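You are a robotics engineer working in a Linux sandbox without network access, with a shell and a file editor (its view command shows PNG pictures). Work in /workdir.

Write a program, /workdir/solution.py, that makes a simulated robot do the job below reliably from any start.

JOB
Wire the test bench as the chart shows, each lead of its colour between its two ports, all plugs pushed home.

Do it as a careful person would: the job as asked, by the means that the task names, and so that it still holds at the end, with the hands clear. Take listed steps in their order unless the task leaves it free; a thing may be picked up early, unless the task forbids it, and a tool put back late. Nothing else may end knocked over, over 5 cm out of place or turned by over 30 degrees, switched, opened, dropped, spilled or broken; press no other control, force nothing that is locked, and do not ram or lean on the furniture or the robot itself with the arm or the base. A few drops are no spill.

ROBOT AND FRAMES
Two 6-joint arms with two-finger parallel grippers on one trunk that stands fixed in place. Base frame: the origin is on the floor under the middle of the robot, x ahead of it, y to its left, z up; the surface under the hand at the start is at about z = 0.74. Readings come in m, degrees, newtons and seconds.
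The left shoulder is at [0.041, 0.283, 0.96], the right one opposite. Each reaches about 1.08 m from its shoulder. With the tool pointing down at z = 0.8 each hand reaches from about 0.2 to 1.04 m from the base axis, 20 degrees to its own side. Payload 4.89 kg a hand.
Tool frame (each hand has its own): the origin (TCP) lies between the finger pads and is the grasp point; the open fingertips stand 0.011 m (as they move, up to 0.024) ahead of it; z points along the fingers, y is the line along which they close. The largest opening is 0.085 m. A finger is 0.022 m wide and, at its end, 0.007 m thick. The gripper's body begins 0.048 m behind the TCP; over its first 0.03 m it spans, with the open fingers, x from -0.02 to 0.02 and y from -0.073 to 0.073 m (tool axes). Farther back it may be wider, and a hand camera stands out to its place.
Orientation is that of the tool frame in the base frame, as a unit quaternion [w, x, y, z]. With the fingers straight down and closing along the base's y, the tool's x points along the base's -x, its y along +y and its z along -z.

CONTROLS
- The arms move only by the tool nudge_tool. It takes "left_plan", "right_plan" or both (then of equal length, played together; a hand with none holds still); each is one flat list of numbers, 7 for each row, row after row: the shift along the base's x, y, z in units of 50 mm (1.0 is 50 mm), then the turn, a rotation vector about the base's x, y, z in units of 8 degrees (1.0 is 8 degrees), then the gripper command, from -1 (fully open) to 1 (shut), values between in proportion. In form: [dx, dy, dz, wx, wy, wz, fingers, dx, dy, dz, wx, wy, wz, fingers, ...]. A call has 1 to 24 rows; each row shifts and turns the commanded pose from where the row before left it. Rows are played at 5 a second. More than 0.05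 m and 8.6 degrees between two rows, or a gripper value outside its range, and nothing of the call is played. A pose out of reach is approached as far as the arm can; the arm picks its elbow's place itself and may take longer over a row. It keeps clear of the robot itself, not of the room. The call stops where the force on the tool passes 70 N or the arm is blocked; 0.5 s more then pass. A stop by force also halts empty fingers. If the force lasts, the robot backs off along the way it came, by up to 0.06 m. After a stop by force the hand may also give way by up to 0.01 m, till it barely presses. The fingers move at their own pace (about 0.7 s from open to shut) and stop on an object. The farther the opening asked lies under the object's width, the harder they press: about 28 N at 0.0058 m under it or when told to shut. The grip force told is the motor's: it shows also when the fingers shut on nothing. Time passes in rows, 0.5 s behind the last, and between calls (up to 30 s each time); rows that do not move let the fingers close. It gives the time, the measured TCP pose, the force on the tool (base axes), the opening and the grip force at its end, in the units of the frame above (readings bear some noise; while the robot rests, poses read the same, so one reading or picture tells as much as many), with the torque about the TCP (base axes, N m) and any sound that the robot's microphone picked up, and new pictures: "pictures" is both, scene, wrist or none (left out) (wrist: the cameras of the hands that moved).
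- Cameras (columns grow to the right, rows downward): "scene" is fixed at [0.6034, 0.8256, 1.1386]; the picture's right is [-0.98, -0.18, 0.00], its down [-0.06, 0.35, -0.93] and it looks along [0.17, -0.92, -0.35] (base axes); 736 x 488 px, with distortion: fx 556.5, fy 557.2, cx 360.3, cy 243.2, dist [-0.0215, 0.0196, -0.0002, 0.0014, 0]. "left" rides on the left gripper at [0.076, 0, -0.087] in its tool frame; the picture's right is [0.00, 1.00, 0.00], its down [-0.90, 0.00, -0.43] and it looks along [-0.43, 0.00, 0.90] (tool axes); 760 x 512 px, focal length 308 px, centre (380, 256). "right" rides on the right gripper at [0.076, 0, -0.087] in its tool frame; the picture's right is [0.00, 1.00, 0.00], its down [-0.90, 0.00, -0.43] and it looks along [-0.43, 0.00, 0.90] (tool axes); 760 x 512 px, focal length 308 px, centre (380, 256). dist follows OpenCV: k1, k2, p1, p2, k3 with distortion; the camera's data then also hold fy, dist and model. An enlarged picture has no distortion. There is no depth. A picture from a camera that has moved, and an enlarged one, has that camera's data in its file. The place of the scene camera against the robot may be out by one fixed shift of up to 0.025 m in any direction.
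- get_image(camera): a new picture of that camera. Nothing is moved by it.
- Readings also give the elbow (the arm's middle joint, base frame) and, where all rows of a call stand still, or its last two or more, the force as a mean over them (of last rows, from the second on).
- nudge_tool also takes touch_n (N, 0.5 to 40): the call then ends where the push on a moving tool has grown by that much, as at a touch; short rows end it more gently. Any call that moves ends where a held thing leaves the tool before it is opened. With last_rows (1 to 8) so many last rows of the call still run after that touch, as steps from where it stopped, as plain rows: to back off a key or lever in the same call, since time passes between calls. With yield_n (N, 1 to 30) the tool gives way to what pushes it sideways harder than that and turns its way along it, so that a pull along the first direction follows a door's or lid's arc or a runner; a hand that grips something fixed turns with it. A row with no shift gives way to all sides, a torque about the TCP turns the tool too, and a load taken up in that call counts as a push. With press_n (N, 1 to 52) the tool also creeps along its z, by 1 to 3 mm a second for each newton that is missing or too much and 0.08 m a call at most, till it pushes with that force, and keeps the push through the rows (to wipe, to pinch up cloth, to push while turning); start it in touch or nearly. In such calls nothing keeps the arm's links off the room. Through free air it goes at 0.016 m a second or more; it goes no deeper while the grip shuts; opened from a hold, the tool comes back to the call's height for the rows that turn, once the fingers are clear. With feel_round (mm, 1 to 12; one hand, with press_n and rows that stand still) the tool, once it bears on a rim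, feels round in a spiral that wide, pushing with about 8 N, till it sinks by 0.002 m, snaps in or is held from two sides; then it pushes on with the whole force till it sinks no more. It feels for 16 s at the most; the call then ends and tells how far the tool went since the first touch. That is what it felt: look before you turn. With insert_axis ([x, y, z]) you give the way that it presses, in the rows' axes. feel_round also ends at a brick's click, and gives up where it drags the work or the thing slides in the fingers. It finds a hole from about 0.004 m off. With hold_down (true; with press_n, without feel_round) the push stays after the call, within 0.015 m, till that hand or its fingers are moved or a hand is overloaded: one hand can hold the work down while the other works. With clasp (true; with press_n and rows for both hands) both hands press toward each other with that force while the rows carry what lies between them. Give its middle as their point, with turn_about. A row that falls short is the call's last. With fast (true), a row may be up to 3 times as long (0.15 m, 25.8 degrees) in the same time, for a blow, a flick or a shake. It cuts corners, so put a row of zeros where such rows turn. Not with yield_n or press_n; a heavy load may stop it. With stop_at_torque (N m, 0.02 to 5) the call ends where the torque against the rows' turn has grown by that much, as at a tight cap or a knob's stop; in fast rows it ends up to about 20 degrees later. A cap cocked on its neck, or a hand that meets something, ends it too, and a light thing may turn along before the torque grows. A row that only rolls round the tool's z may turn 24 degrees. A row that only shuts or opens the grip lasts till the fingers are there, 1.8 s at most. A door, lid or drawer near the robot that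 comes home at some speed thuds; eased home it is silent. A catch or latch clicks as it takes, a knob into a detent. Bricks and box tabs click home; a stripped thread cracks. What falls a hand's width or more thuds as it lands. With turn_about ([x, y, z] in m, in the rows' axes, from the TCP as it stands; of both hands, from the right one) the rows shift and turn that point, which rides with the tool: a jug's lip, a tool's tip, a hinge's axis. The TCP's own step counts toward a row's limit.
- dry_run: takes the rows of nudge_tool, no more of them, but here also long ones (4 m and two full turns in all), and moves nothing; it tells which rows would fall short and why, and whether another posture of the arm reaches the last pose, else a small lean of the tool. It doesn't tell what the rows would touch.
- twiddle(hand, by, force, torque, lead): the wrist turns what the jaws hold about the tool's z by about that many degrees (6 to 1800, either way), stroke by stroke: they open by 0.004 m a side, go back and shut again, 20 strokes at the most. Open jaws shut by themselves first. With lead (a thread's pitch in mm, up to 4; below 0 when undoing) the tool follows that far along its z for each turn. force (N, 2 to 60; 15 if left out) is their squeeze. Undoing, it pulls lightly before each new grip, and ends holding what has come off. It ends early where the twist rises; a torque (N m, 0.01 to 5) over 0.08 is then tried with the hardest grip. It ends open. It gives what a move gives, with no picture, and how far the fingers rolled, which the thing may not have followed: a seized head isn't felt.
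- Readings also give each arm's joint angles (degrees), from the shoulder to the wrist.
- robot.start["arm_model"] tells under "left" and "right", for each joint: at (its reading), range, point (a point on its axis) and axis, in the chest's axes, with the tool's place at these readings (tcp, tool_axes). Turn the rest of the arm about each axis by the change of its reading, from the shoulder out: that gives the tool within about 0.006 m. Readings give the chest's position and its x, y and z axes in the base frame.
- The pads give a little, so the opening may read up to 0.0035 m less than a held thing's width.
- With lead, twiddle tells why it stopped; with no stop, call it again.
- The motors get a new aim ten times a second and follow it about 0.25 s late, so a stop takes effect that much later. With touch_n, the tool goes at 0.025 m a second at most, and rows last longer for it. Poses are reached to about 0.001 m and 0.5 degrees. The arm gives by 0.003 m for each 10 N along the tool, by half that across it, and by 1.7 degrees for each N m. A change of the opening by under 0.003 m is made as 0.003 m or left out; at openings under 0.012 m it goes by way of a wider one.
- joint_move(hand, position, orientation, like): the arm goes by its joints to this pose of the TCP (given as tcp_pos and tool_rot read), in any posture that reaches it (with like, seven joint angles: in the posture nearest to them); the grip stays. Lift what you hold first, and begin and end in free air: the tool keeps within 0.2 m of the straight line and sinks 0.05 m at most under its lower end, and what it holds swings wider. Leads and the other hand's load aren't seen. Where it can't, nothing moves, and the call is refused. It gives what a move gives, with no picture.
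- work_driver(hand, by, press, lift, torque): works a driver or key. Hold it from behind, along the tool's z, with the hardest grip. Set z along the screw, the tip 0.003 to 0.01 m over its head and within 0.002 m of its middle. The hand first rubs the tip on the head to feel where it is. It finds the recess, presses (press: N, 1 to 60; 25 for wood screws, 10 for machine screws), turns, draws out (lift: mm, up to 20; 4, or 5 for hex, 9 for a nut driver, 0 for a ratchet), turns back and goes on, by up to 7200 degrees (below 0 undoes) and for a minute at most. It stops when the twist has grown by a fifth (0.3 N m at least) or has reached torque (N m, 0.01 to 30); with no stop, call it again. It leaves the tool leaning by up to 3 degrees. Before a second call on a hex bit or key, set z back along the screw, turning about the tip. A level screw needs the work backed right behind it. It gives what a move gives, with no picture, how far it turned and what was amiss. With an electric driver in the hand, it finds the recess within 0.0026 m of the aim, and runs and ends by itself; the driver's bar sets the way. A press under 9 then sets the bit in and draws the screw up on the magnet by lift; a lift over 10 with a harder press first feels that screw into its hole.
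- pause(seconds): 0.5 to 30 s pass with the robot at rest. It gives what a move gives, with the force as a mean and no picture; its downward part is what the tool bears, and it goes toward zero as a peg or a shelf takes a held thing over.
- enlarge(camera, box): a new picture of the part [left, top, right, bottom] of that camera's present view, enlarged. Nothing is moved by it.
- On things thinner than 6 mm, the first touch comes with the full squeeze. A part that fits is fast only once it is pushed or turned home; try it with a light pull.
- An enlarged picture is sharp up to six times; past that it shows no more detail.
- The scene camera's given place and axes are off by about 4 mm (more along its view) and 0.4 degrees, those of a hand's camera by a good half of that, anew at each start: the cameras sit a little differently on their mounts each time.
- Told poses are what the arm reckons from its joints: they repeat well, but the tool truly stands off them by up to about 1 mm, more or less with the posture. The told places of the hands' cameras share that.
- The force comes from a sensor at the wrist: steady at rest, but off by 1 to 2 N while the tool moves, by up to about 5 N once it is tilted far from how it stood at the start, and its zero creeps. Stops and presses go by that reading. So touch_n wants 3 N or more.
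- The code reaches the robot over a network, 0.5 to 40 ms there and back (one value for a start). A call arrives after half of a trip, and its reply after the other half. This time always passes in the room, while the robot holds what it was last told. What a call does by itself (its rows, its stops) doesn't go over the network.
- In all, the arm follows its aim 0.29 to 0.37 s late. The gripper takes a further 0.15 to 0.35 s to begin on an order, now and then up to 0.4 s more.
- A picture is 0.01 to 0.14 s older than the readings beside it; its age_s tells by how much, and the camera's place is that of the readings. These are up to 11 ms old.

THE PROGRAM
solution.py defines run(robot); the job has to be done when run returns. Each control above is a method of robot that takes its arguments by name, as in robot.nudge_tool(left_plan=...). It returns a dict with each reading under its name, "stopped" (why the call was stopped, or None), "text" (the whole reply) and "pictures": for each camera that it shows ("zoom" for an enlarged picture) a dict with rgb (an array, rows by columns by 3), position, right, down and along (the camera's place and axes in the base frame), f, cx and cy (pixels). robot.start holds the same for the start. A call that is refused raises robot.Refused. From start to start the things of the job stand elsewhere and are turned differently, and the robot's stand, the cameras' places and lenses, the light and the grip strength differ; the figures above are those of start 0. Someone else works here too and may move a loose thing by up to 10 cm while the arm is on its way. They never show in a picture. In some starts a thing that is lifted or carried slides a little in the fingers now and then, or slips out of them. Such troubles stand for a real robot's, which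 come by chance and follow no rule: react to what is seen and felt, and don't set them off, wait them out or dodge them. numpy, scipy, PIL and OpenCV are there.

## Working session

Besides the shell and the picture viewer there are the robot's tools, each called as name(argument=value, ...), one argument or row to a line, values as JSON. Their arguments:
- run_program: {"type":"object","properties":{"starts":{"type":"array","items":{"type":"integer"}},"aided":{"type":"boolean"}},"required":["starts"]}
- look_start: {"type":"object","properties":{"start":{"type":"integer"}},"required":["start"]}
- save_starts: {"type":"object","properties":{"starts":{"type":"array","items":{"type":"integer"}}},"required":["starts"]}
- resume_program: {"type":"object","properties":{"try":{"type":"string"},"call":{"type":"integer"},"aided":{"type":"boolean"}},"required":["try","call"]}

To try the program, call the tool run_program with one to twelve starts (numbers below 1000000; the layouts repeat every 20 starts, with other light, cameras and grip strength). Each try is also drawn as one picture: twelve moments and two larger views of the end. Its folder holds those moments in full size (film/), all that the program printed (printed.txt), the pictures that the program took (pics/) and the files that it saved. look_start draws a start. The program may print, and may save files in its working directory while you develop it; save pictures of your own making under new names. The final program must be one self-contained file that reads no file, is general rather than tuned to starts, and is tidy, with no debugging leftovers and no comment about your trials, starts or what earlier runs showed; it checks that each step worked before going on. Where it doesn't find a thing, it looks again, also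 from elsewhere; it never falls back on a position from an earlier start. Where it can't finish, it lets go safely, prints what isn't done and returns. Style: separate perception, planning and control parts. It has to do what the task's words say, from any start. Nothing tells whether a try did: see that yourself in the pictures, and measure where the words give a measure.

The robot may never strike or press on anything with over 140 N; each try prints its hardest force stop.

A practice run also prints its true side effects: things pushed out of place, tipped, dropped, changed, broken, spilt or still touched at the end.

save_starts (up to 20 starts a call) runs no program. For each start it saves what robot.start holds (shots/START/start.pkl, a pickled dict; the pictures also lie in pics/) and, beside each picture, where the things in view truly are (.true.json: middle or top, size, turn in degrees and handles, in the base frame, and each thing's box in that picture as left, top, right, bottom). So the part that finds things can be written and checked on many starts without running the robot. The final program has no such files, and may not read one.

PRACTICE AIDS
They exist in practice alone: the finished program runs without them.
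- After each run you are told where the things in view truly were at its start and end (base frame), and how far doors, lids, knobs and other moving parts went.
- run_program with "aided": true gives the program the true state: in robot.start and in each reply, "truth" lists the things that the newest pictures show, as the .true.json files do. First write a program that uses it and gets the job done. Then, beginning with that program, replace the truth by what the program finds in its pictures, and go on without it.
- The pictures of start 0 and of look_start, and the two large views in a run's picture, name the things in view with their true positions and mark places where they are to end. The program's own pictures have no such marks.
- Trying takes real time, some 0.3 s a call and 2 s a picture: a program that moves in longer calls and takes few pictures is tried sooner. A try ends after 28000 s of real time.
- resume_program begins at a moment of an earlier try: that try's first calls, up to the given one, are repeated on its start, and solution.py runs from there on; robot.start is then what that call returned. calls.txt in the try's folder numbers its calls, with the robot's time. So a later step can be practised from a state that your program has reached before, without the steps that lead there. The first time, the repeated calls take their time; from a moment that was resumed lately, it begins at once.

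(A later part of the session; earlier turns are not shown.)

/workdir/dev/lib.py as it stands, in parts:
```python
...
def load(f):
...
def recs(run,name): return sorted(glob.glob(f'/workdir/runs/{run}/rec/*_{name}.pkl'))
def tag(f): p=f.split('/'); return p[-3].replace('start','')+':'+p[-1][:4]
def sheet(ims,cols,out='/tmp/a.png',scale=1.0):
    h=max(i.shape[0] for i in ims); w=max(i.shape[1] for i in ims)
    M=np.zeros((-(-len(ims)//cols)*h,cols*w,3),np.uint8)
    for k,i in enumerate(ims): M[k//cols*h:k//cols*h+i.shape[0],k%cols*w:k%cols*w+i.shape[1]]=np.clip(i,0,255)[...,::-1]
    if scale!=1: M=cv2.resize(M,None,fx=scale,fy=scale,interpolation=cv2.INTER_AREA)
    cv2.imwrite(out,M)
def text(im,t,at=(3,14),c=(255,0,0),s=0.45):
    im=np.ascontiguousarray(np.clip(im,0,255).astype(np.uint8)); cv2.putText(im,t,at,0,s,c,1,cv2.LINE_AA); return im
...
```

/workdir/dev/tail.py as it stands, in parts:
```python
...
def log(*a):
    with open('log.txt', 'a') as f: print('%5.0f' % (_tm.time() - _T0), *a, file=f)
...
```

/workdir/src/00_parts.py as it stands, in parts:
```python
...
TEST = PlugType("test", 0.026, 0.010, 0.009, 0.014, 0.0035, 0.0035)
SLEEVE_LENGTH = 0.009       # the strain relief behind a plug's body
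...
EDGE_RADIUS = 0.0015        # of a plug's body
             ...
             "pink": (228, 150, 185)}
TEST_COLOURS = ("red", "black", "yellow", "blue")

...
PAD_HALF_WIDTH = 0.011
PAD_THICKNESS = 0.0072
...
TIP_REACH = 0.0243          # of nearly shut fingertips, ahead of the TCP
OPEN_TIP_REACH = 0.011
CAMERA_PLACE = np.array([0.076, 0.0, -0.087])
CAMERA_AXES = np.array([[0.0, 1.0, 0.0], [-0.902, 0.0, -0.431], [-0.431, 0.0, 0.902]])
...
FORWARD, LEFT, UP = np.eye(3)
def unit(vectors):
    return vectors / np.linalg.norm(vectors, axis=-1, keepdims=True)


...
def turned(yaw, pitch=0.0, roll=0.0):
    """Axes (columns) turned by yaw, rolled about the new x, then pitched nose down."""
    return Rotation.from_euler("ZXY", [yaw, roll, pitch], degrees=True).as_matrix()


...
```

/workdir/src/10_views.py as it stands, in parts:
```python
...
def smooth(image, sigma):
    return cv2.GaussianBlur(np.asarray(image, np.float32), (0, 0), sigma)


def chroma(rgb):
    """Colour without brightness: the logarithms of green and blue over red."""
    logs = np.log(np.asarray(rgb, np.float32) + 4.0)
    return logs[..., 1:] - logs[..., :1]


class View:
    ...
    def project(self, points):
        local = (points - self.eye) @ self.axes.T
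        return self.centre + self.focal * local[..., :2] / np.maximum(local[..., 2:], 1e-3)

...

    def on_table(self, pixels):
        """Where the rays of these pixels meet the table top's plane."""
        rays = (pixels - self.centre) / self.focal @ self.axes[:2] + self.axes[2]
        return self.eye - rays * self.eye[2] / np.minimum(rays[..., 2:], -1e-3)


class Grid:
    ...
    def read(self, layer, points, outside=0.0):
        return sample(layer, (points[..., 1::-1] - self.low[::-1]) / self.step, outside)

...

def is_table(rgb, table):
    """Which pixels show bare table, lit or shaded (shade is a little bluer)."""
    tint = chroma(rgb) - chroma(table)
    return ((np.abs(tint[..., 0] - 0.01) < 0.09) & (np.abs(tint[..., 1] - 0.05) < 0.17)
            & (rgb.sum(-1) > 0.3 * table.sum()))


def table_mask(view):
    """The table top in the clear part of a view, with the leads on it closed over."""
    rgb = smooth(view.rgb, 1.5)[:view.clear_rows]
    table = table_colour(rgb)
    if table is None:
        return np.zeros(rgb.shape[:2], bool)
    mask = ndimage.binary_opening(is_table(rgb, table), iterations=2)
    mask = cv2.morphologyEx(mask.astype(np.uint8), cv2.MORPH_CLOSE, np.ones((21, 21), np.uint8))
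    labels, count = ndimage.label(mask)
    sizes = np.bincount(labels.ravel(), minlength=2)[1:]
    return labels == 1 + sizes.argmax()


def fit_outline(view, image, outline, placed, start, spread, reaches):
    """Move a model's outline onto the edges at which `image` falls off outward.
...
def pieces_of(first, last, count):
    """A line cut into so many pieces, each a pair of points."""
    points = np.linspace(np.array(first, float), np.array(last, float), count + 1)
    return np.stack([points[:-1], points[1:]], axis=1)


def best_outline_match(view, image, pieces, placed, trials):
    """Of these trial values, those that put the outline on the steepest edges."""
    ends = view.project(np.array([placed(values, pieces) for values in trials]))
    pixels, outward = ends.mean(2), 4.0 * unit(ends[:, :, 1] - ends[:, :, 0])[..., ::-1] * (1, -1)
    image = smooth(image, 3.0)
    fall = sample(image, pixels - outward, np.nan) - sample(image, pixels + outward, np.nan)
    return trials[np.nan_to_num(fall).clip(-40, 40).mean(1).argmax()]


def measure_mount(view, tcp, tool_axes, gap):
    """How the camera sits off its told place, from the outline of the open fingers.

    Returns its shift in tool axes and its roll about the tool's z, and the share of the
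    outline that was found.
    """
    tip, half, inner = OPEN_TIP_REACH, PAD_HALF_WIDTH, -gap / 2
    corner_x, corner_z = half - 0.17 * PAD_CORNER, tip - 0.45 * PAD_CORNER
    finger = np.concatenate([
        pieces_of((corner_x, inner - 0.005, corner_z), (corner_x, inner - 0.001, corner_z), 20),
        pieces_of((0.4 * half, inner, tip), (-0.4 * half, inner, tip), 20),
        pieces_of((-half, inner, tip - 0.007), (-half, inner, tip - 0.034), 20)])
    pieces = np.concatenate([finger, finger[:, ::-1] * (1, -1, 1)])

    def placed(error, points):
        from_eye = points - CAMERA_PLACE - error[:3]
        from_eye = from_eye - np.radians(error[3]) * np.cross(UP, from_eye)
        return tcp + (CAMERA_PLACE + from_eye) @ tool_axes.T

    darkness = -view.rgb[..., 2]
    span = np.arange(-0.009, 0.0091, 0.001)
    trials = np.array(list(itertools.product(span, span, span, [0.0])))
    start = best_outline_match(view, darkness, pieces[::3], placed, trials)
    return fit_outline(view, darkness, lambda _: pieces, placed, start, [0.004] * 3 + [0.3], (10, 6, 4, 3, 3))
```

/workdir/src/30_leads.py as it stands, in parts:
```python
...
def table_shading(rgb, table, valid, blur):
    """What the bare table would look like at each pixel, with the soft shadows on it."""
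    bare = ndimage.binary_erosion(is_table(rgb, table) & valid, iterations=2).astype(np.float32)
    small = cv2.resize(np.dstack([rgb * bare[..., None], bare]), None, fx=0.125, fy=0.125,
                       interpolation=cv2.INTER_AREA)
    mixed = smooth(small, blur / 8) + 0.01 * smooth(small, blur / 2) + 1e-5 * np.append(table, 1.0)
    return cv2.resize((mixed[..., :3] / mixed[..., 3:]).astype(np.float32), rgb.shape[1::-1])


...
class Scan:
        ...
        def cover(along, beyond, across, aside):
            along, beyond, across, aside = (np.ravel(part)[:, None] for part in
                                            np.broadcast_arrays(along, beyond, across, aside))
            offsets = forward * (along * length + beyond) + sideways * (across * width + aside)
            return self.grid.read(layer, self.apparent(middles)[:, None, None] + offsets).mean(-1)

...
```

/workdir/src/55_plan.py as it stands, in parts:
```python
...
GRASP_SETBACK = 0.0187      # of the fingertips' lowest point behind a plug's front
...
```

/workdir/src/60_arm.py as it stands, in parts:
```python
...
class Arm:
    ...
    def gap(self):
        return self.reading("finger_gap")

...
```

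View /tmp/a.png

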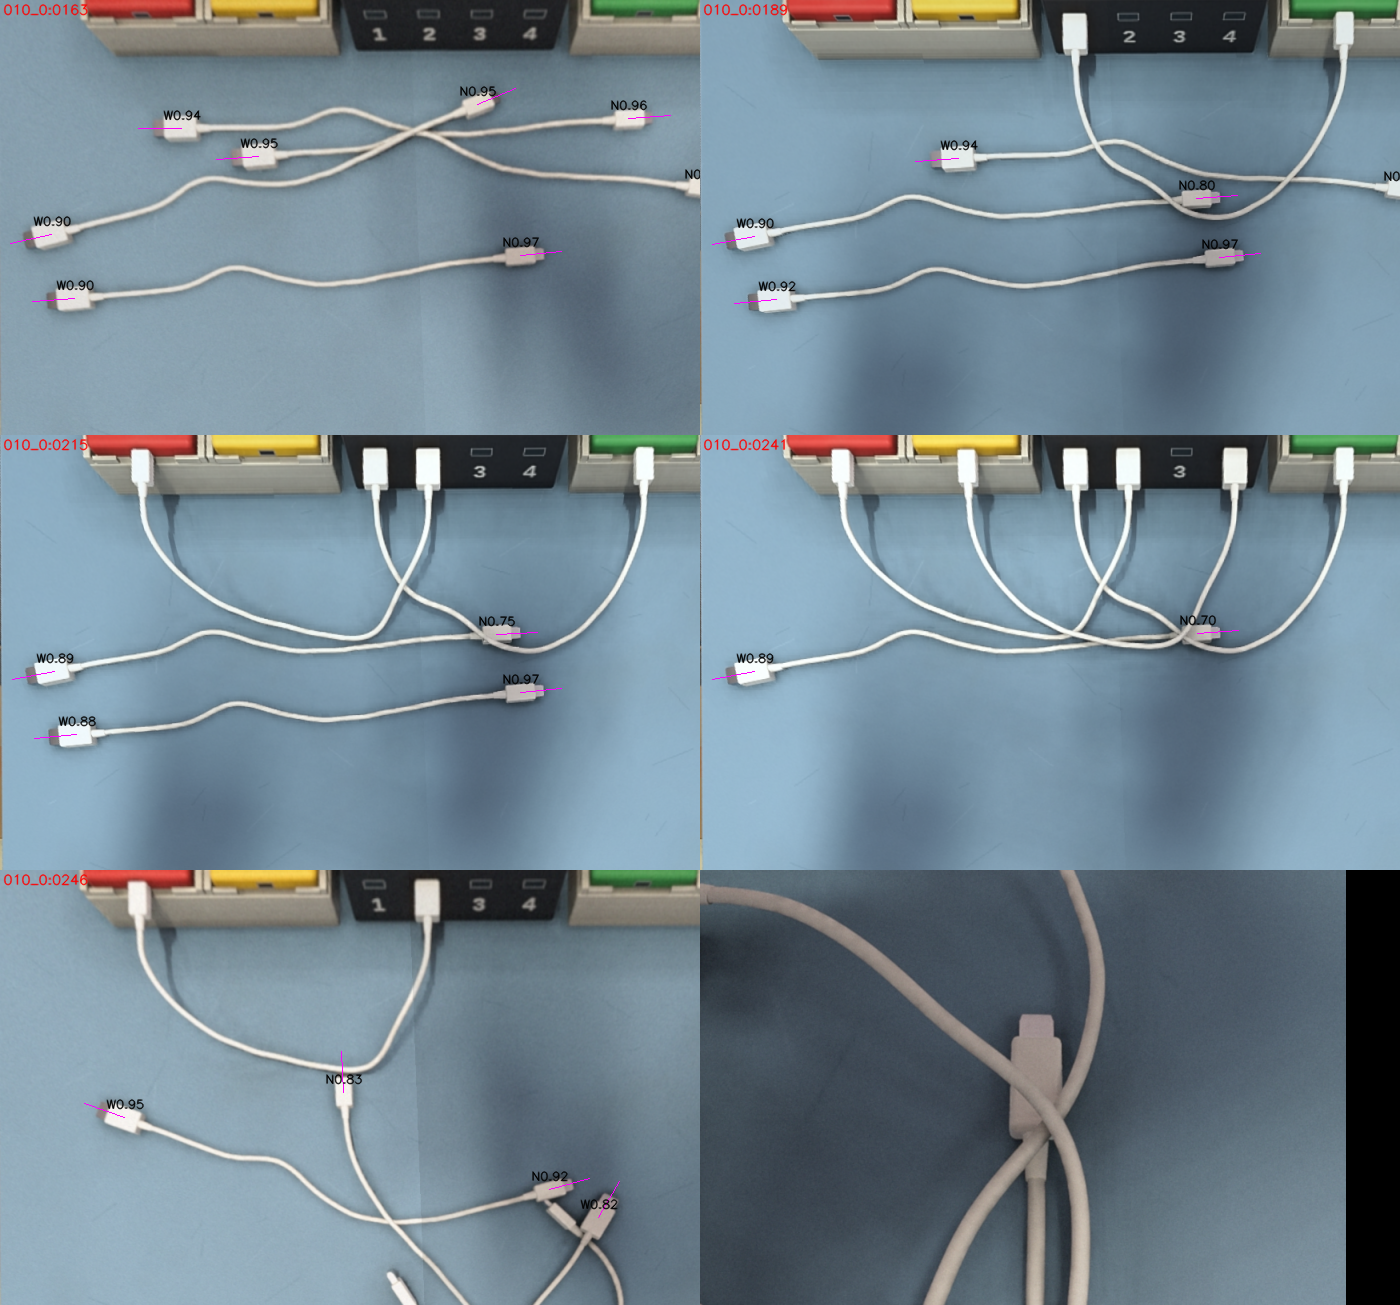

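```bash
cd /workdir
python3 - <<'E'
p='src/10_views.py'; s=open(p).read()
old=s[s.index('def is_table(rgb, table):'):s.index('def table_mask(view):')]
new='''def unlike_table(rgb, table):
    """How far each pixel is from bare table, lit or shaded (shade is a little bluer); 1 is the limit."""
    tint = np.abs(chroma(rgb) - chroma(table) - (0.01, 0.05)) / (0.09, 0.17)
    return np.maximum(tint.max(-1), 0.3 * table.sum() / (rgb.sum(-1) + 1.0))


'''
s=s.replace(old,new).replace('is_table(rgb, table), iterations','unlike_table(rgb, table) < 1.0, iterations')
open(p,'w').write(s)
p='src/30_leads.py'; s=open(p).read()
s=s.replace('is_table(rgb, table) & valid','(unlike_table(rgb, table) < 1.0) & valid')
open(p,'w').write(s)
E
cat > src/40_held.py <<'E'
# ======================================================================================
# Perception: a plug in the fingers
# ======================================================================================

def plug_solids(kind):
    """Points on a plug's body, tip and sleeve, each of which is convex."""
    def ring(x, half_width, half_height, corners):
        angles = np.radians(np.linspace(45.0, 405.0, corners, endpoint=False))
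        scale = np.sqrt(2.0) if corners == 4 else 1.0
        return np.column_stack([np.full(corners, x), scale * half_width * np.cos(angles),
                                scale * half_height * np.sin(angles)])

    ball = unit(np.array([way for way in itertools.product((-2.0, -1.0, 0.0, 1.0, 2.0), repeat=3) if any(way)]))
    inner = np.array([kind.length, kind.width, kind.height]) / 2 - EDGE_RADIUS
    body = EDGE_RADIUS * ball + inner * np.where(ball < 0, -1, 1) - kind.length / 2 * FORWARD
    body = np.concatenate([body, body * (1, -1, 1), body * (1, 1, -1)])
    half = np.array([kind.tip_width, kind.tip_height]) / 2
    if kind is TEST:
        tip = np.concatenate([ring(0.0, *half, 16), (kind.tip_length - half[0]) * FORWARD + half[0] * ball])
    else:
        tip = np.concatenate([ring(0.0, *half, 4), ring(kind.tip_length - 0.002, *half, 4),
                              ring(kind.tip_length, *half - 0.0007, 4)])
    sleeve = np.concatenate([ring(-kind.length, 0.0028, 0.0028, 16),
                             ring(-kind.length - SLEEVE_LENGTH, 0.0021, 0.0021, 16)])
    return [body, tip, sleeve]


def silhouette(solids, project, screens):
    """Pieces of the outline of convex solids that neither they nor the screens (polygons) cover."""
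    hulls = [solid[cv2.convexHull(project(solid).astype(np.float32), returnPoints=False)[:, 0]] for solid in solids]
    pieces = []
    for hull in hulls:
        ends = np.stack([hull, np.roll(hull, -1, axis=0)], axis=1)
        lengths = np.linalg.norm(np.diff(project(ends), axis=1)[:, 0], axis=1)
        pieces += [pieces_of(*end, int(length // 3) + 1) for end, length in zip(ends, lengths) if length > 1.0]
    pieces = np.concatenate(pieces)
    ends = project(pieces)
    outside = ends.mean(1) + 4.0 * unit(ends[:, 1] - ends[:, 0])[:, ::-1] * (1, -1)
    covers = [cv2.convexHull(np.float32(polygon)) for polygon in [project(hull) for hull in hulls] + screens]
    return pieces[[all(cv2.pointPolygonTest(cover, tuple(pixel), True) < -2.0 for cover in covers)
                   for pixel in outside]]


def measure_hold(view, tcp, tool_axes, hold, gap):
    """How the plug sits in the fingers, seen against the table, and how sure that is.

    The plug can have slid along the pads and swivelled about the place where they press it.
    """
    solids = plug_solids(hold.kind)
    pivot = (GRASP_SETBACK - hold.kind.length / 2) * FORWARD - 0.018 * FORWARD
    pivot = np.array([-hold.kind.length / 2 - 0.005, 0.0, 0.0])
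    axes = turned(0.0, hold.tilt - 180.0)
    sight = unit(hold.front - CAMERA_PLACE)
    slides = np.array([np.cross(LEFT, sight), sight, LEFT])

    def in_tool(values, points):
        return hold.front + values[:3] @ slides + (pivot + (points - pivot) @ turned(0.0, values[3]).T) @ axes.T

    def placed(values, points):
        return tcp + in_tool(values, points) @ tool_axes.T

    pads = [view.project(tcp + np.array(list(itertools.product(
        (-PAD_HALF_WIDTH, PAD_HALF_WIDTH), side * (gap / 2 + np.array([-0.0003, PAD_THICKNESS])),
        (TIP_REACH - 0.002, TIP_REACH - 0.037)))) @ tool_axes.T) for side in (-1, 1)]

    def outline(values):
        return silhouette(solids, lambda points: view.project(placed(values, points)), pads)

    rgb = smooth(view.rgb, 1.2)
    top = int(min(pad[:, 1].min() for pad in pads))
    image = 30.0 * unlike_table(rgb, np.median(rgb[:max(top - 10, 20)], axis=(0, 1))).clip(0.6, 1.8)
    matches = []
    for pitch in np.arange(-30.0, 31.0, 3.0):
        trials = np.array([(slide, 0.0, 0.0, pitch) for slide in np.arange(-0.006, 0.0061, 0.0003)])
        matches.append(best_outline_match(view, image, outline(trials[20]), placed, trials))
    start = max(matches, key=lambda match: match[1])[0]
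    values, share = fit_outline(view, image, outline, placed, start, [0.002, 0.0007, 0.0004, 5.0], (6, 4, 3))
    return replace(hold, front=in_tool(values, np.zeros(3)), tilt=hold.tilt + values[3]), share
E
python3 - <<'E'
p='/workdir/src/10_views.py'; s=open(p).read()
s=s.replace('''    """Of these trial values, those that put the outline on the steepest edges."""''','''    """Of these trial values, those that put the outline on the steepest edges, and how steep."""''')
s=s.replace('''    return trials[np.nan_to_num(fall).clip(-40, 40).mean(1).argmax()]''','''    scores = np.nan_to_num(fall).clip(-40, 40).mean(1)
    return trials[scores.argmax()], scores.max()''')
s=s.replace("start = best_outline_match(view, darkness","start, _ = best_outline_match(view, darkness")
open(p,'w').write(s)
E
cat > dev/held_test.py <<'E'
exec(open('/workdir/dev/lib.py').read())
def draw_hold(v,tcp,axes,h,im=None,c=(0,255,0)):
    im=text(v.rgb.copy(),'') if im is None else im
    A=turned(0.0,h.tilt-180.0)
    pr=lambda P: v.project(tcp+(h.front+P@A.T)@axes.T)
    for e in pr(silhouette(plug_solids(h.kind),pr,[])):
        cv2.circle(im,tuple((e.mean(0)*4).round().astype(int)),2,c,-1,shift=2)
    return im
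if __name__=='__main__':
    ims=[]
    fs=recs(sys.argv[1],'held')[slice(*map(int,sys.argv[2:4]))]
    for f in fs:
        v,h,p=load(f); h.front=h.front+0.0015*np.array([0.34,0,0.94])
        t=time.time(); g,share=measure_hold(v,p.position,p.axes,h,h.kind.width); t=time.time()-t
        d=(g.front-h.front)@turned(0,-160)*1e3
        im=text(draw_hold(v,p.position,p.axes,g)[20:480,230:530],'%s'%tag(f)[4:],s=0.6,at=(2,18))
        ims.append(text(im,'%.1f %.1f %.1f p%.1f s%.2f'%(*d,g.tilt-h.tilt,share),at=(2,450),s=0.6,c=(255,255,0)))
    print(t); sheet(ims,7,scale=0.75)
E
python3 dev/held_test.py 010_start0 0 21
```

```text
0.5031540393829346
```

View /tmp/a.png

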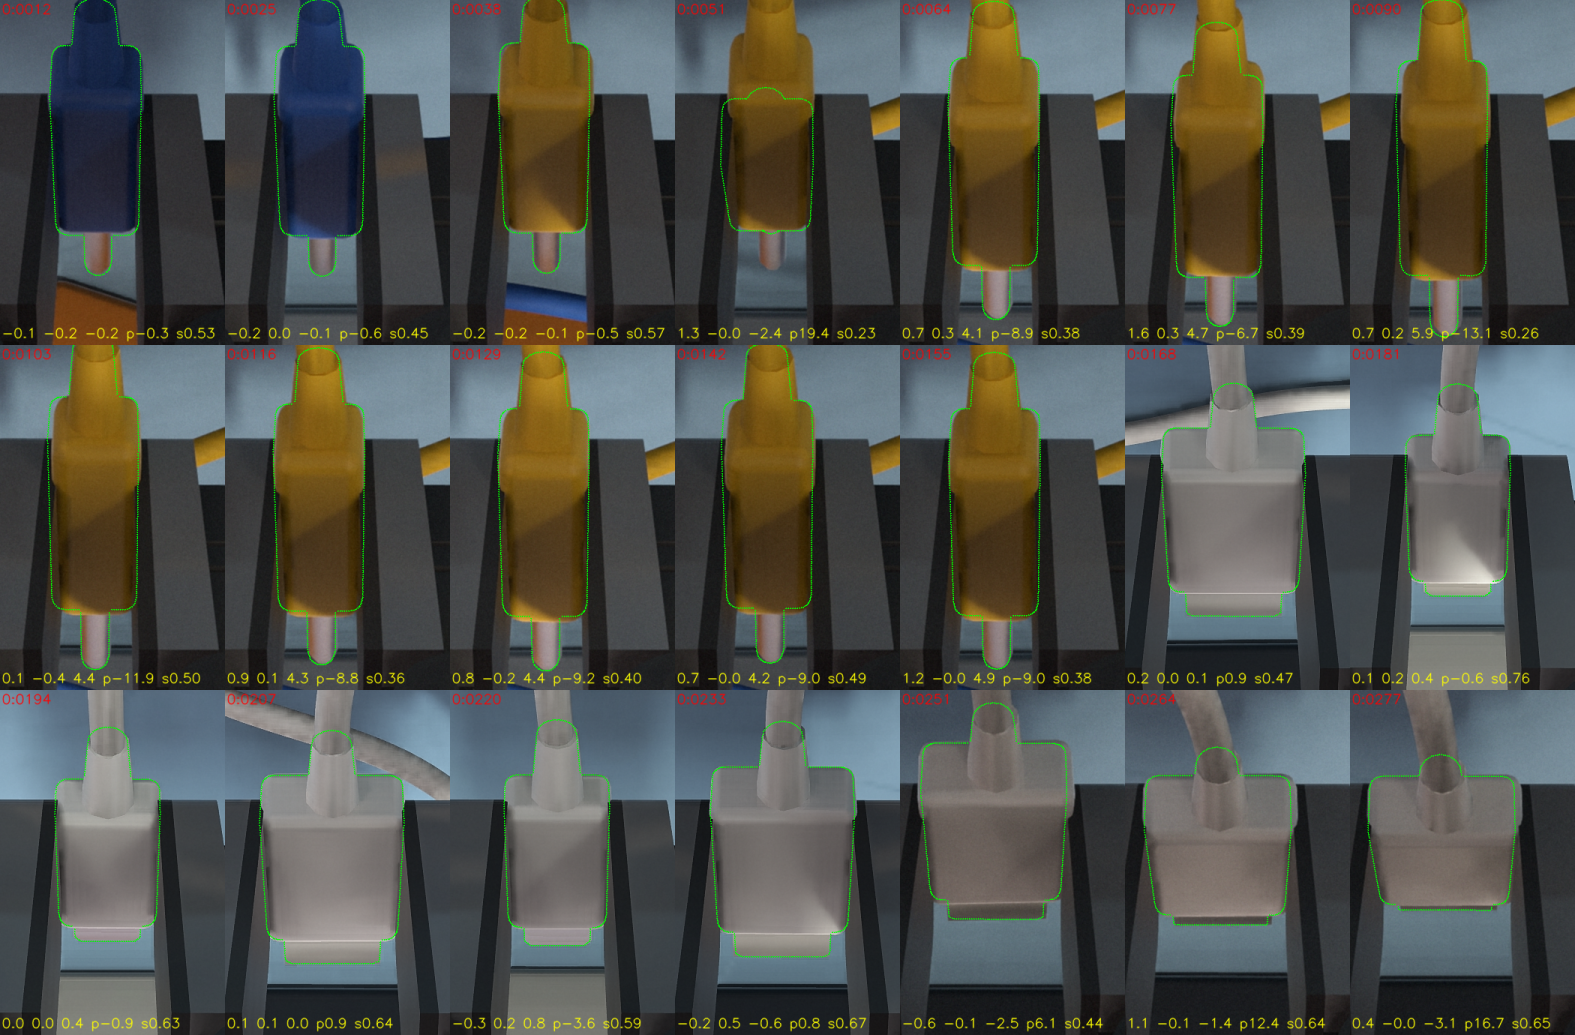

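```bash
cd /workdir; cat > src/40_held.py <<'E'
# ======================================================================================
# Perception: a plug in the fingers
# ======================================================================================

def plug_solids(kind, gap):
    """Points on the body, the tip and the sleeve of a plug that is held with that gap."""
    ball = unit(np.array([way for way in itertools.product(range(-2, 3), repeat=3) if any(way)]))
    corners = np.array(list(itertools.product((-0.5, 0.5), repeat=3)))

    def block(middle, size, radius):
        inner = middle * FORWARD + corners * (np.array(size) - 2 * radius)
        return (inner[:, None] + radius * ball).reshape(-1, 3)

    on_its_side = abs(gap - kind.height) < abs(gap - kind.width)
    section = (kind.height, kind.width) if on_its_side else (kind.width, kind.height)
    rounding = kind.tip_width / 2 if kind is TEST else 0.0007
    return [block(-kind.length / 2, (kind.length, *section), EDGE_RADIUS),
            block(0.0, (2 * kind.tip_length, kind.tip_width, kind.tip_height), rounding),
            block(-kind.length, (2 * SLEEVE_LENGTH, 0.005, 0.005), 0.0025)]


def measure_hold(view, tcp, tool_axes, hold, gap):
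    """How a plug sits in the fingers, from its silhouette against the table, and how well that fits.

    The plug may have slid along the pads, and swivelled about the place where they press it.
    """
    def shape(solids):
        mask = np.zeros(view.rgb.shape[:2], np.uint8)
        for solid in solids:
            pixels = np.round(16 * view.project(tcp + solid @ tool_axes.T)).astype(np.int32)
            cv2.fillConvexPoly(mask, cv2.convexHull(pixels), 1, shift=4)
        return mask

    def swivelled(points, pitch):
        pivot = -(hold.kind.length / 2 + PIVOT_SETBACK) * FORWARD
        level = pivot + (points - pivot) @ turned(0.0, pitch).T
        return hold.front + level @ turned(0.0, hold.tilt - 180.0).T

    pads = shape(np.array(list(itertools.product(
        (-PAD_HALF_WIDTH, PAD_HALF_WIDTH), side * (gap / 2 + np.array([-0.0006, PAD_THICKNESS])),
        (TIP_REACH - 0.001, TIP_REACH - 0.037)))) for side in (-1, 1))
    rgb = smooth(view.rgb, 1.2)
    table = np.median(rgb[:pads.any(1).argmax() - 10], axis=(0, 1))
    evidence = np.float32((unlike_table(rgb, table) - 1.2).clip(-0.5, 0.5) * 2.0 * (1 - pads))
    down, across = 70, 6
    evidence = np.pad(evidence, ((down, down), (across, across)))
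    solids, band, matches = plug_solids(hold.kind, gap), np.ones((15, 15), np.uint8), []
    for pitch in np.arange(-30.0, 30.5, 1.0):
        mask = shape(swivelled(solid, pitch) for solid in solids)
        template = np.float32(2.0 * mask - cv2.dilate(mask, band))
        scores = cv2.matchTemplate(evidence, template, cv2.TM_CCORR)
        matches.append((scores.max(), pitch, *np.unravel_index(scores.argmax(), scores.shape)))
    _, pitch, row, column = max(matches)

    mask = shape(swivelled(solid, pitch) for solid in solids)
    rim = 2.0 * mask - cv2.dilate(mask, band) - cv2.erode(mask, band)
    seen = evidence[row:row + len(mask), column:column + mask.shape[1]]
    front = tcp + tool_axes @ swivelled(np.zeros(3), pitch)
    front = view.beside(front, np.array([column - across, row - down]))
    return (replace(hold, front=(front - tcp) @ tool_axes, tilt=hold.tilt + pitch),
            float((rim * seen).sum() / np.abs(rim * seen).sum()))
E
python3 - <<'E'
p='/workdir/src/10_views.py'; s=open(p).read()
s=s.replace('''    """Of these trial values, those that put the outline on the steepest edges, and how steep."""''','''    """Of these trial values, those that put the outline on the steepest edges."""''')
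s=s.replace('''    scores = np.nan_to_num(fall).clip(-40, 40).mean(1)
    return trials[scores.argmax()], scores.max()''','''    return trials[np.nan_to_num(fall).clip(-40, 40).mean(1).argmax()]''')
s=s.replace("start, _ = best_outline_match(view, darkness","start = best_outline_match(view, darkness")
s=s.replace('''    def on_table(self, pixels):
        """Where the rays of these pixels meet the table top's plane."""
        rays = (pixels - self.centre) / self.focal @ self.axes[:2] + self.axes[2]
''','''    def rays(self, pixels):
        return (pixels - self.centre) / self.focal @ self.axes[:2] + self.axes[2]

    def beside(self, point, shift):
        """The point as far away as this one that shows so many pixels beside it."""
        return self.eye + np.linalg.norm(point - self.eye) * unit(self.rays(self.project(point) + shift))

    def on_table(self, pixels):
        """Where the rays of these pixels meet the table top's plane."""
        rays = self.rays(pixels)
''')
open(p,'w').write(s)
p='/workdir/src/00_parts.py'; s=open(p).read()
s=s.replace("CAMERA_PLACE = ","PIVOT_SETBACK = 0.005       # of the middle of the pads' hold behind a plug's middle\nCAMERA_PLACE = ",1)
open(p,'w').write(s)
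E
cat > dev/held_test.py <<'E'
exec(open('/workdir/dev/lib.py').read())
def draw_hold(v,tcp,axes,h,gap,im=None,c=(0,255,0)):
    im=text(v.rgb.copy(),'') if im is None else im
    A=turned(0.0,h.tilt-180.0); m=np.zeros(im.shape[:2],np.uint8)
    for P in plug_solids(h.kind,gap):
        cv2.fillConvexPoly(m,cv2.convexHull(np.round(16*v.project(tcp+(h.front+P@A.T)@axes.T)).astype(np.int32)),1,shift=4)
    im[(m-cv2.erode(m,np.ones((3,3))))>0]=c
    return im
if __name__=='__main__':
    ims=[]
    fs=recs(sys.argv[1],'held')[slice(*map(int,sys.argv[2:5]))]
    for f in fs:
        v,h,p=load(f); h.front=h.front+0.0015*np.array([0.34,0,0.94]); gap=0.0087 if f.endswith('0051_held.pkl') and 'start0' in f else h.kind.width
        t=time.time(); g,share=measure_hold(v,p.position,p.axes,h,gap); t=time.time()-t
        d=(g.front-h.front)@turned(0,-160)*1e3
        im=text(draw_hold(v,p.position,p.axes,g,gap)[20:480,230:530],'%s'%tag(f)[4:],s=0.6,at=(2,18))
        ims.append(text(im,'%.1f %.1f %.1f p%.0f s%.2f'%(*d,g.tilt-h.tilt,share),at=(2,450),s=0.6,c=(255,255,0)))
    print(t); sheet(ims,7,scale=0.75)
E
python3 dev/held_test.py '010_start*' 0 42 2 ; python3 - <<'E'
import cv2
a=cv2.imread('/tmp/a.png'); cv2.imwrite('/tmp/b.png',a)
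E
python3 dev/held_test.py '010_start*' 3 45 2
```

```text
1.7564849853515625
1.4353175163269043
```

View /tmp/a.png

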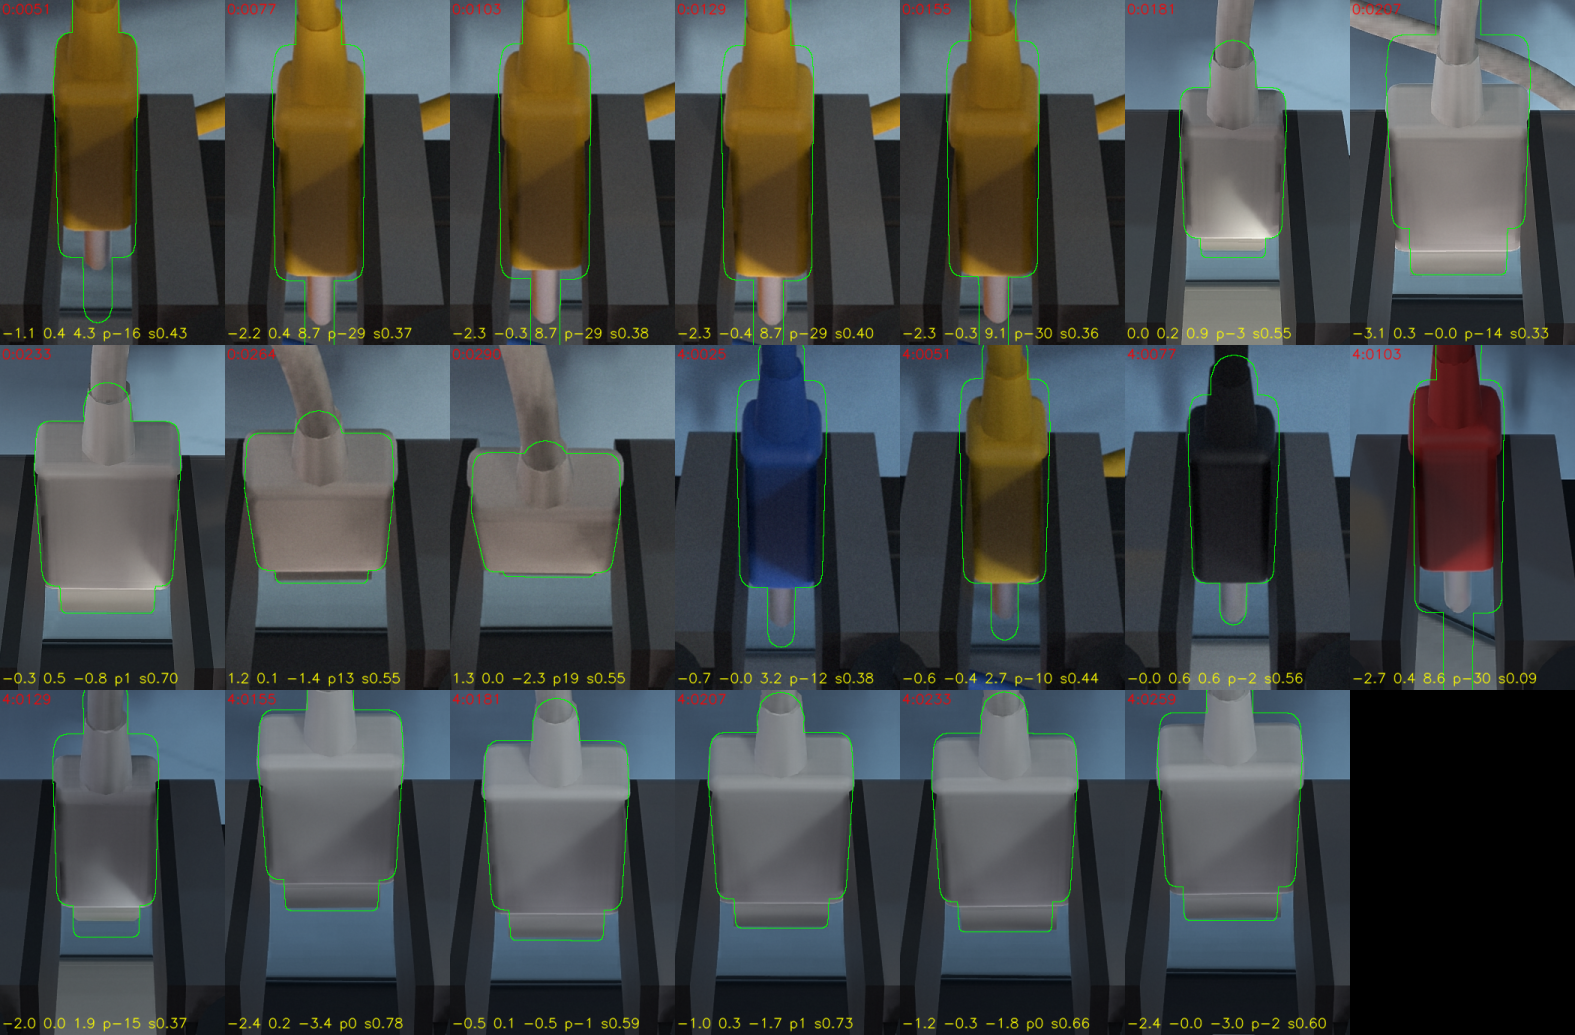

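```bash
cd /workdir; cat > /tmp/v.py <<'E'
exec(open('/workdir/dev/lib.py').read())
ims=[]
fs=recs('010_start*','held')[3:45:2]
for f in [fs[i] for i in (0,1,6,10,11,12,13,14)]:
    v,h,p=load(f)
    rgb=smooth(v.rgb,1.2); table=np.median(rgb[:120],axis=(0,1))
    u=unlike_table(rgb,table)
    ims.append(text(np.dstack([(u*100).clip(0,255)]*3)[20:480,230:530],str(table.round()),s=0.5))
    t=chroma(rgb)-chroma(table)
    ims.append(np.dstack([128+300*t[...,0],128+300*t[...,1],128+100*np.log(rgb.sum(-1)/table.sum())])[20:480,230:530])
sheet(ims,8,scale=0.62)
E
python3 /tmp/v.py
```

```text
(no output)
```

View /tmp/a.png

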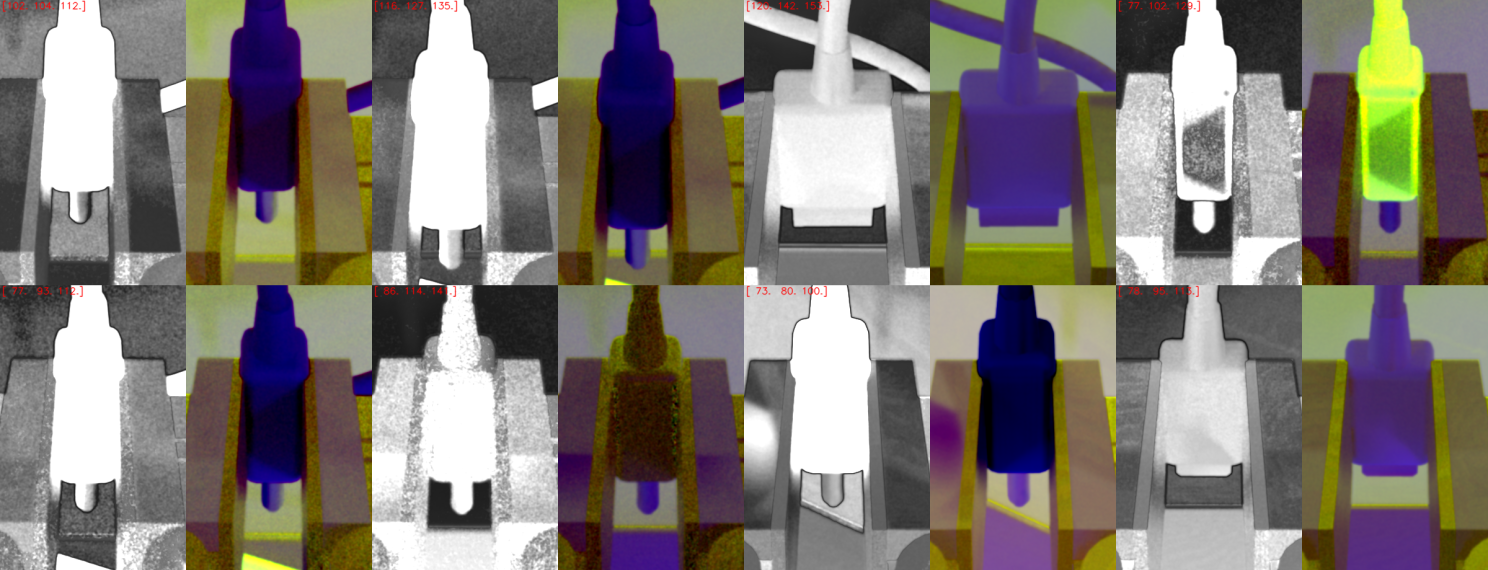

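```bash
cd /workdir; cat > src/40_held.py <<'E'
# ======================================================================================
# Perception: a plug in the fingers
# ======================================================================================

def plug_solids(kind, gap):
    """Points on the tip, the body and the sleeve of a plug that is held with that gap."""
    ball = unit(np.array([way for way in itertools.product(range(-2, 3), repeat=3) if any(way)]))
    corners = np.array(list(itertools.product((-0.5, 0.5), repeat=3)))

    def block(middle, size, radius):
        inner = middle * FORWARD + corners * (np.array(size) - 2 * radius)
        return (inner[:, None] + radius * ball).reshape(-1, 3)

    on_its_side = abs(gap - kind.height) < abs(gap - kind.width)
    section = (kind.height, kind.width) if on_its_side else (kind.width, kind.height)
    rounding = kind.tip_width / 2 if kind is TEST else 0.0007
    sleeve = np.concatenate([radius * ball * (0, 1, 1) - behind * FORWARD for radius, behind in
                             ((0.0028, kind.length), (0.0021, kind.length + SLEEVE_LENGTH))])
    return [block(0.0, (2 * kind.tip_length, kind.tip_width, kind.tip_height), rounding),
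            block(-kind.length / 2, (kind.length, *section), EDGE_RADIUS), sleeve]


def edge_field(image, faint):
    """For each pixel the direction of the edge through it, doubled, as a vector no longer than one."""
    across, down = (np.atleast_3d(slope) for slope in np.gradient(smooth(image, 1.5), axis=(1, 0)))
    field = np.dstack([(across ** 2 - down ** 2).sum(-1), (2 * across * down).sum(-1)])
    return field / ((across ** 2 + down ** 2).sum(-1, keepdims=True) + faint ** 2)


def measure_hold(view, tcp, tool_axes, hold, gap):
    """How a plug sits in the fingers, from its outline, and the share of that which was found.

    The plug may have slid along the pads, and swivelled about the place where they press it.
    """
    def drawn(solids):
        sketch = np.zeros(view.rgb.shape[:2], np.uint8)
        for shade, solid in zip((80, 160, 190), solids):
            pixels = np.round(16 * view.project(tcp + solid @ tool_axes.T)).astype(np.int32)
            cv2.fillConvexPoly(sketch, cv2.convexHull(pixels), shade, cv2.LINE_AA, shift=4)
        return sketch[:, 250:-250]

    def swivelled(points, pitch):
        pivot = -(hold.kind.length / 2 + PIVOT_SETBACK) * FORWARD
        level = pivot + (points - pivot) @ turned(0.0, pitch).T
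        return hold.front + level @ turned(0.0, hold.tilt - 180.0).T

    clear = drawn(np.array(list(itertools.product(
        (-PAD_HALF_WIDTH - 0.0004, PAD_HALF_WIDTH), side * (gap / 2 + np.array([-0.0011, PAD_THICKNESS])),
        (TIP_REACH - 0.001, TIP_REACH - 0.037)))) for side in (-1, 1))[..., None] == 0
    down, across = 70, 8
    edges = np.pad(clear * edge_field(np.log(view.rgb[:, 250:-250] + 20.0), 0.025),
                   ((down, down), (across, across), (0, 0)))
    solids, matches = plug_solids(hold.kind, gap), []
    for pitch in np.arange(-30.0, 30.5, 1.0):
        outline = edge_field(drawn(swivelled(solid, pitch) for solid in solids), 12.0)
        scores = cv2.matchTemplate(edges, outline, cv2.TM_CCORR)
        row, column = np.unravel_index(scores.argmax(), scores.shape)
        shown = np.roll(clear, (down - row, across - column), axis=(0, 1))
        matches.append((scores.max(), pitch, row, column, (shown * outline ** 2).sum()))
    score, pitch, row, column, full = max(matches)
    front = view.beside(tcp + tool_axes @ swivelled(np.zeros(3), pitch), np.array([column - across, row - down]))
    return replace(hold, front=(front - tcp) @ tool_axes, tilt=hold.tilt + pitch), float(score / full)
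E
python3 dev/held_test.py '010_start*' 3 45 2
```

```text
1.3171563148498535
```

View /tmp/a.png

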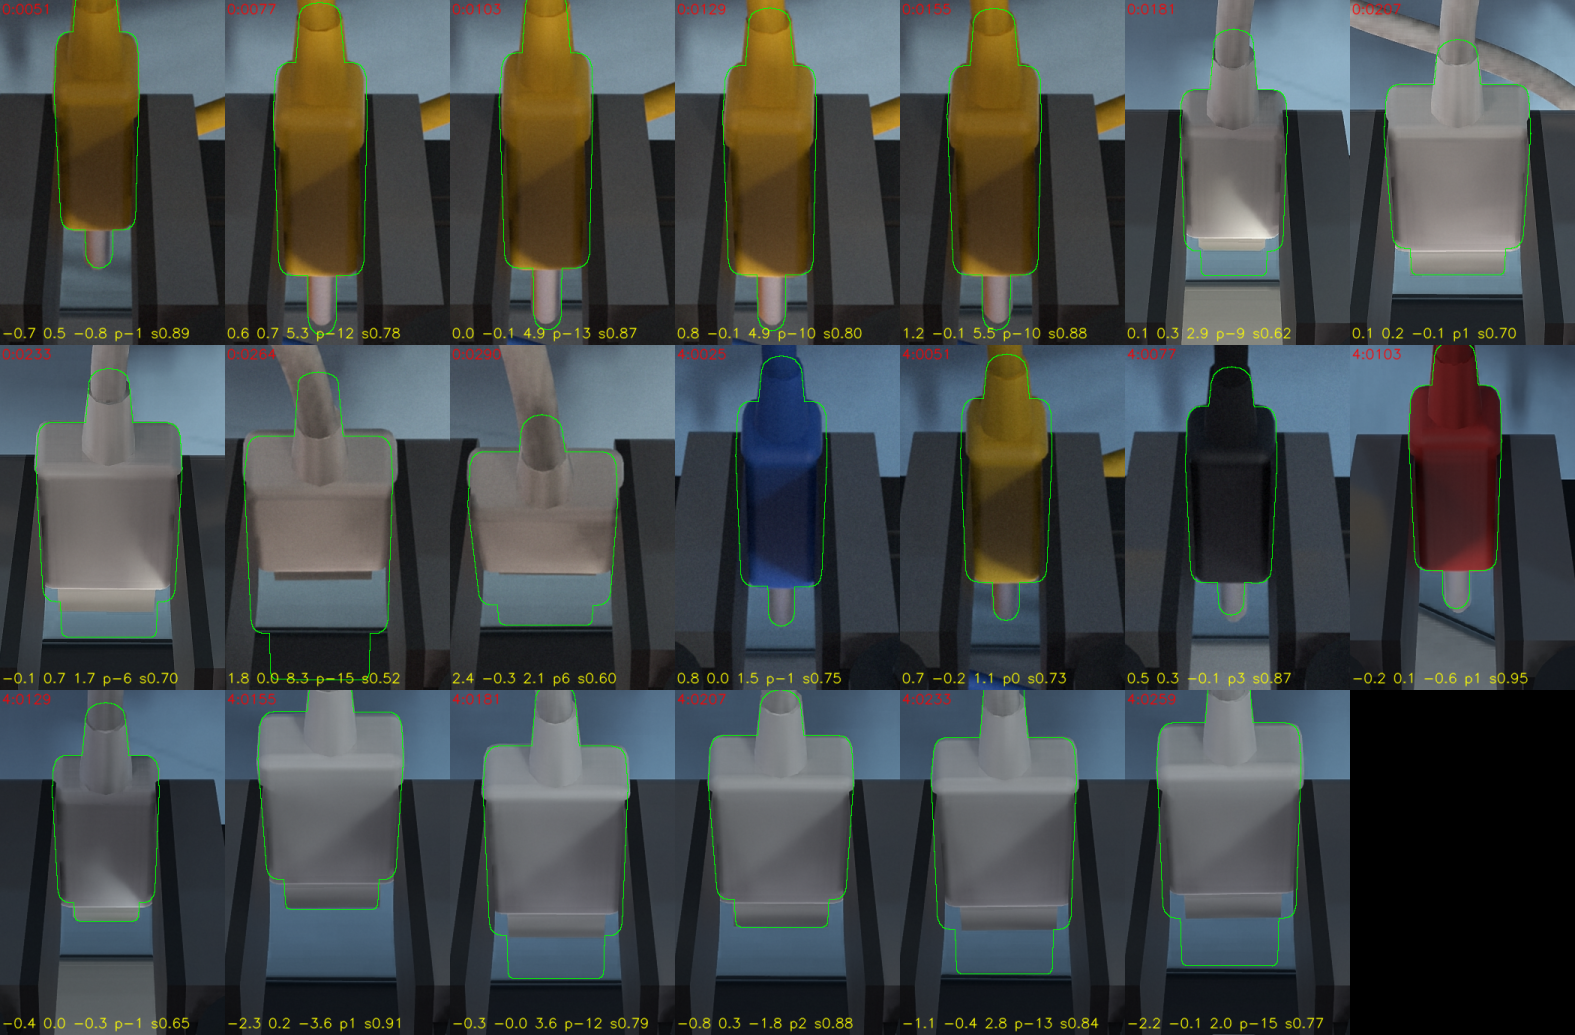

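```bash
cd /workdir; python3 - <<'E'
p='src/40_held.py'; s=open(p).read()
s=s[:s.index('def edge_field')]+'''def edge_field(image, faint):
    """For each pixel the way in which the image rises, as a vector of length one at a strong edge."""
    slopes = np.dstack(np.gradient(smooth(image, 1.5)))
    return slopes / np.sqrt((slopes ** 2).sum(-1, keepdims=True) + faint ** 2)


def measure_hold(view, tcp, tool_axes, hold, gap):
    """How a plug sits in the fingers, from its outline against the table, and the share found of that.

    The plug may have slid along the pads, and swivelled about the place where they press it.
    """
    def drawn(solids):
        sketch = np.zeros(view.rgb.shape[:2], np.uint8)
        for solid in solids:
            pixels = np.round(16 * view.project(tcp + solid @ tool_axes.T)).astype(np.int32)
            cv2.fillConvexPoly(sketch, cv2.convexHull(pixels), 1, shift=4)
        return sketch[:, 250:-250]

    def swivelled(points, pitch):
        pivot = -(hold.kind.length / 2 + PIVOT_SETBACK) * FORWARD
        level = pivot + (points - pivot) @ turned(0.0, pitch).T
        return hold.front + level @ turned(0.0, hold.tilt - 180.0).T

    clear = 1 - drawn(np.array(list(itertools.product(
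        (-PAD_HALF_WIDTH - 0.0004, PAD_HALF_WIDTH), side * (gap / 2 + np.array([-0.0011, PAD_THICKNESS])),
        (TIP_REACH - 0.001, TIP_REACH - 0.037)))) for side in (-1, 1))[..., None]
    down, across = 70, 8
    logs = np.log(view.rgb[:, 250:-250] + 20.0)
    edges = np.dstack([edge_field(logs @ CONTRASTS[colour], 0.015) for colour in (hold.colour, "metal")])
    edges = np.pad(clear * edges, ((down, down), (across, across), (0, 0)))
    tip, *solids = plug_solids(hold.kind, gap)
    matches = []
    for pitch in np.arange(-30.0, 30.5, 1.0):
        body = drawn(swivelled(solid, pitch) for solid in solids)
        outline = np.dstack(np.gradient(smooth(body | drawn([swivelled(tip, pitch)]), 1.0)))
        on_body = cv2.dilate(body, np.ones((7, 7)))[..., None]
        scores = cv2.matchTemplate(edges, np.dstack([outline * on_body, outline * (1 - on_body)]), cv2.TM_CCORR)
        row, column = np.unravel_index(scores.argmax(), scores.shape)
        length = np.linalg.norm(outline * np.roll(clear, (down - row, across - column), axis=(0, 1)), axis=-1).sum()
        matches.append((scores.max() - 0.3 * length, scores.max() / length, pitch, row, column))
    _, share, pitch, row, column = max(matches)
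    front = view.beside(tcp + tool_axes @ swivelled(np.zeros(3), pitch), np.array([column - across, row - down]))
    return replace(hold, front=(front - tcp) @ tool_axes, tilt=hold.tilt + pitch), float(share)
'''
open(p,'w').write(s)
p='src/00_parts.py'; s=open(p).read()
s=s.replace('''TEST_COLOURS = ''','''# Weights of the logarithms of red, green and blue in which a part stands out from the table.
CONTRASTS = {"white": (1, 0, -1), "red": (1, 0, -1), "yellow": (1, 0, -1), "metal": (1, 0, -1),
             "blue": (-1, 0, 0), "black": (0, 0, -1)}
TEST_COLOURS = ''',1)
open(p,'w').write(s)
E
python3 dev/held_test.py '010_start*' 3 45 2
```

```text
1.8508002758026123
```

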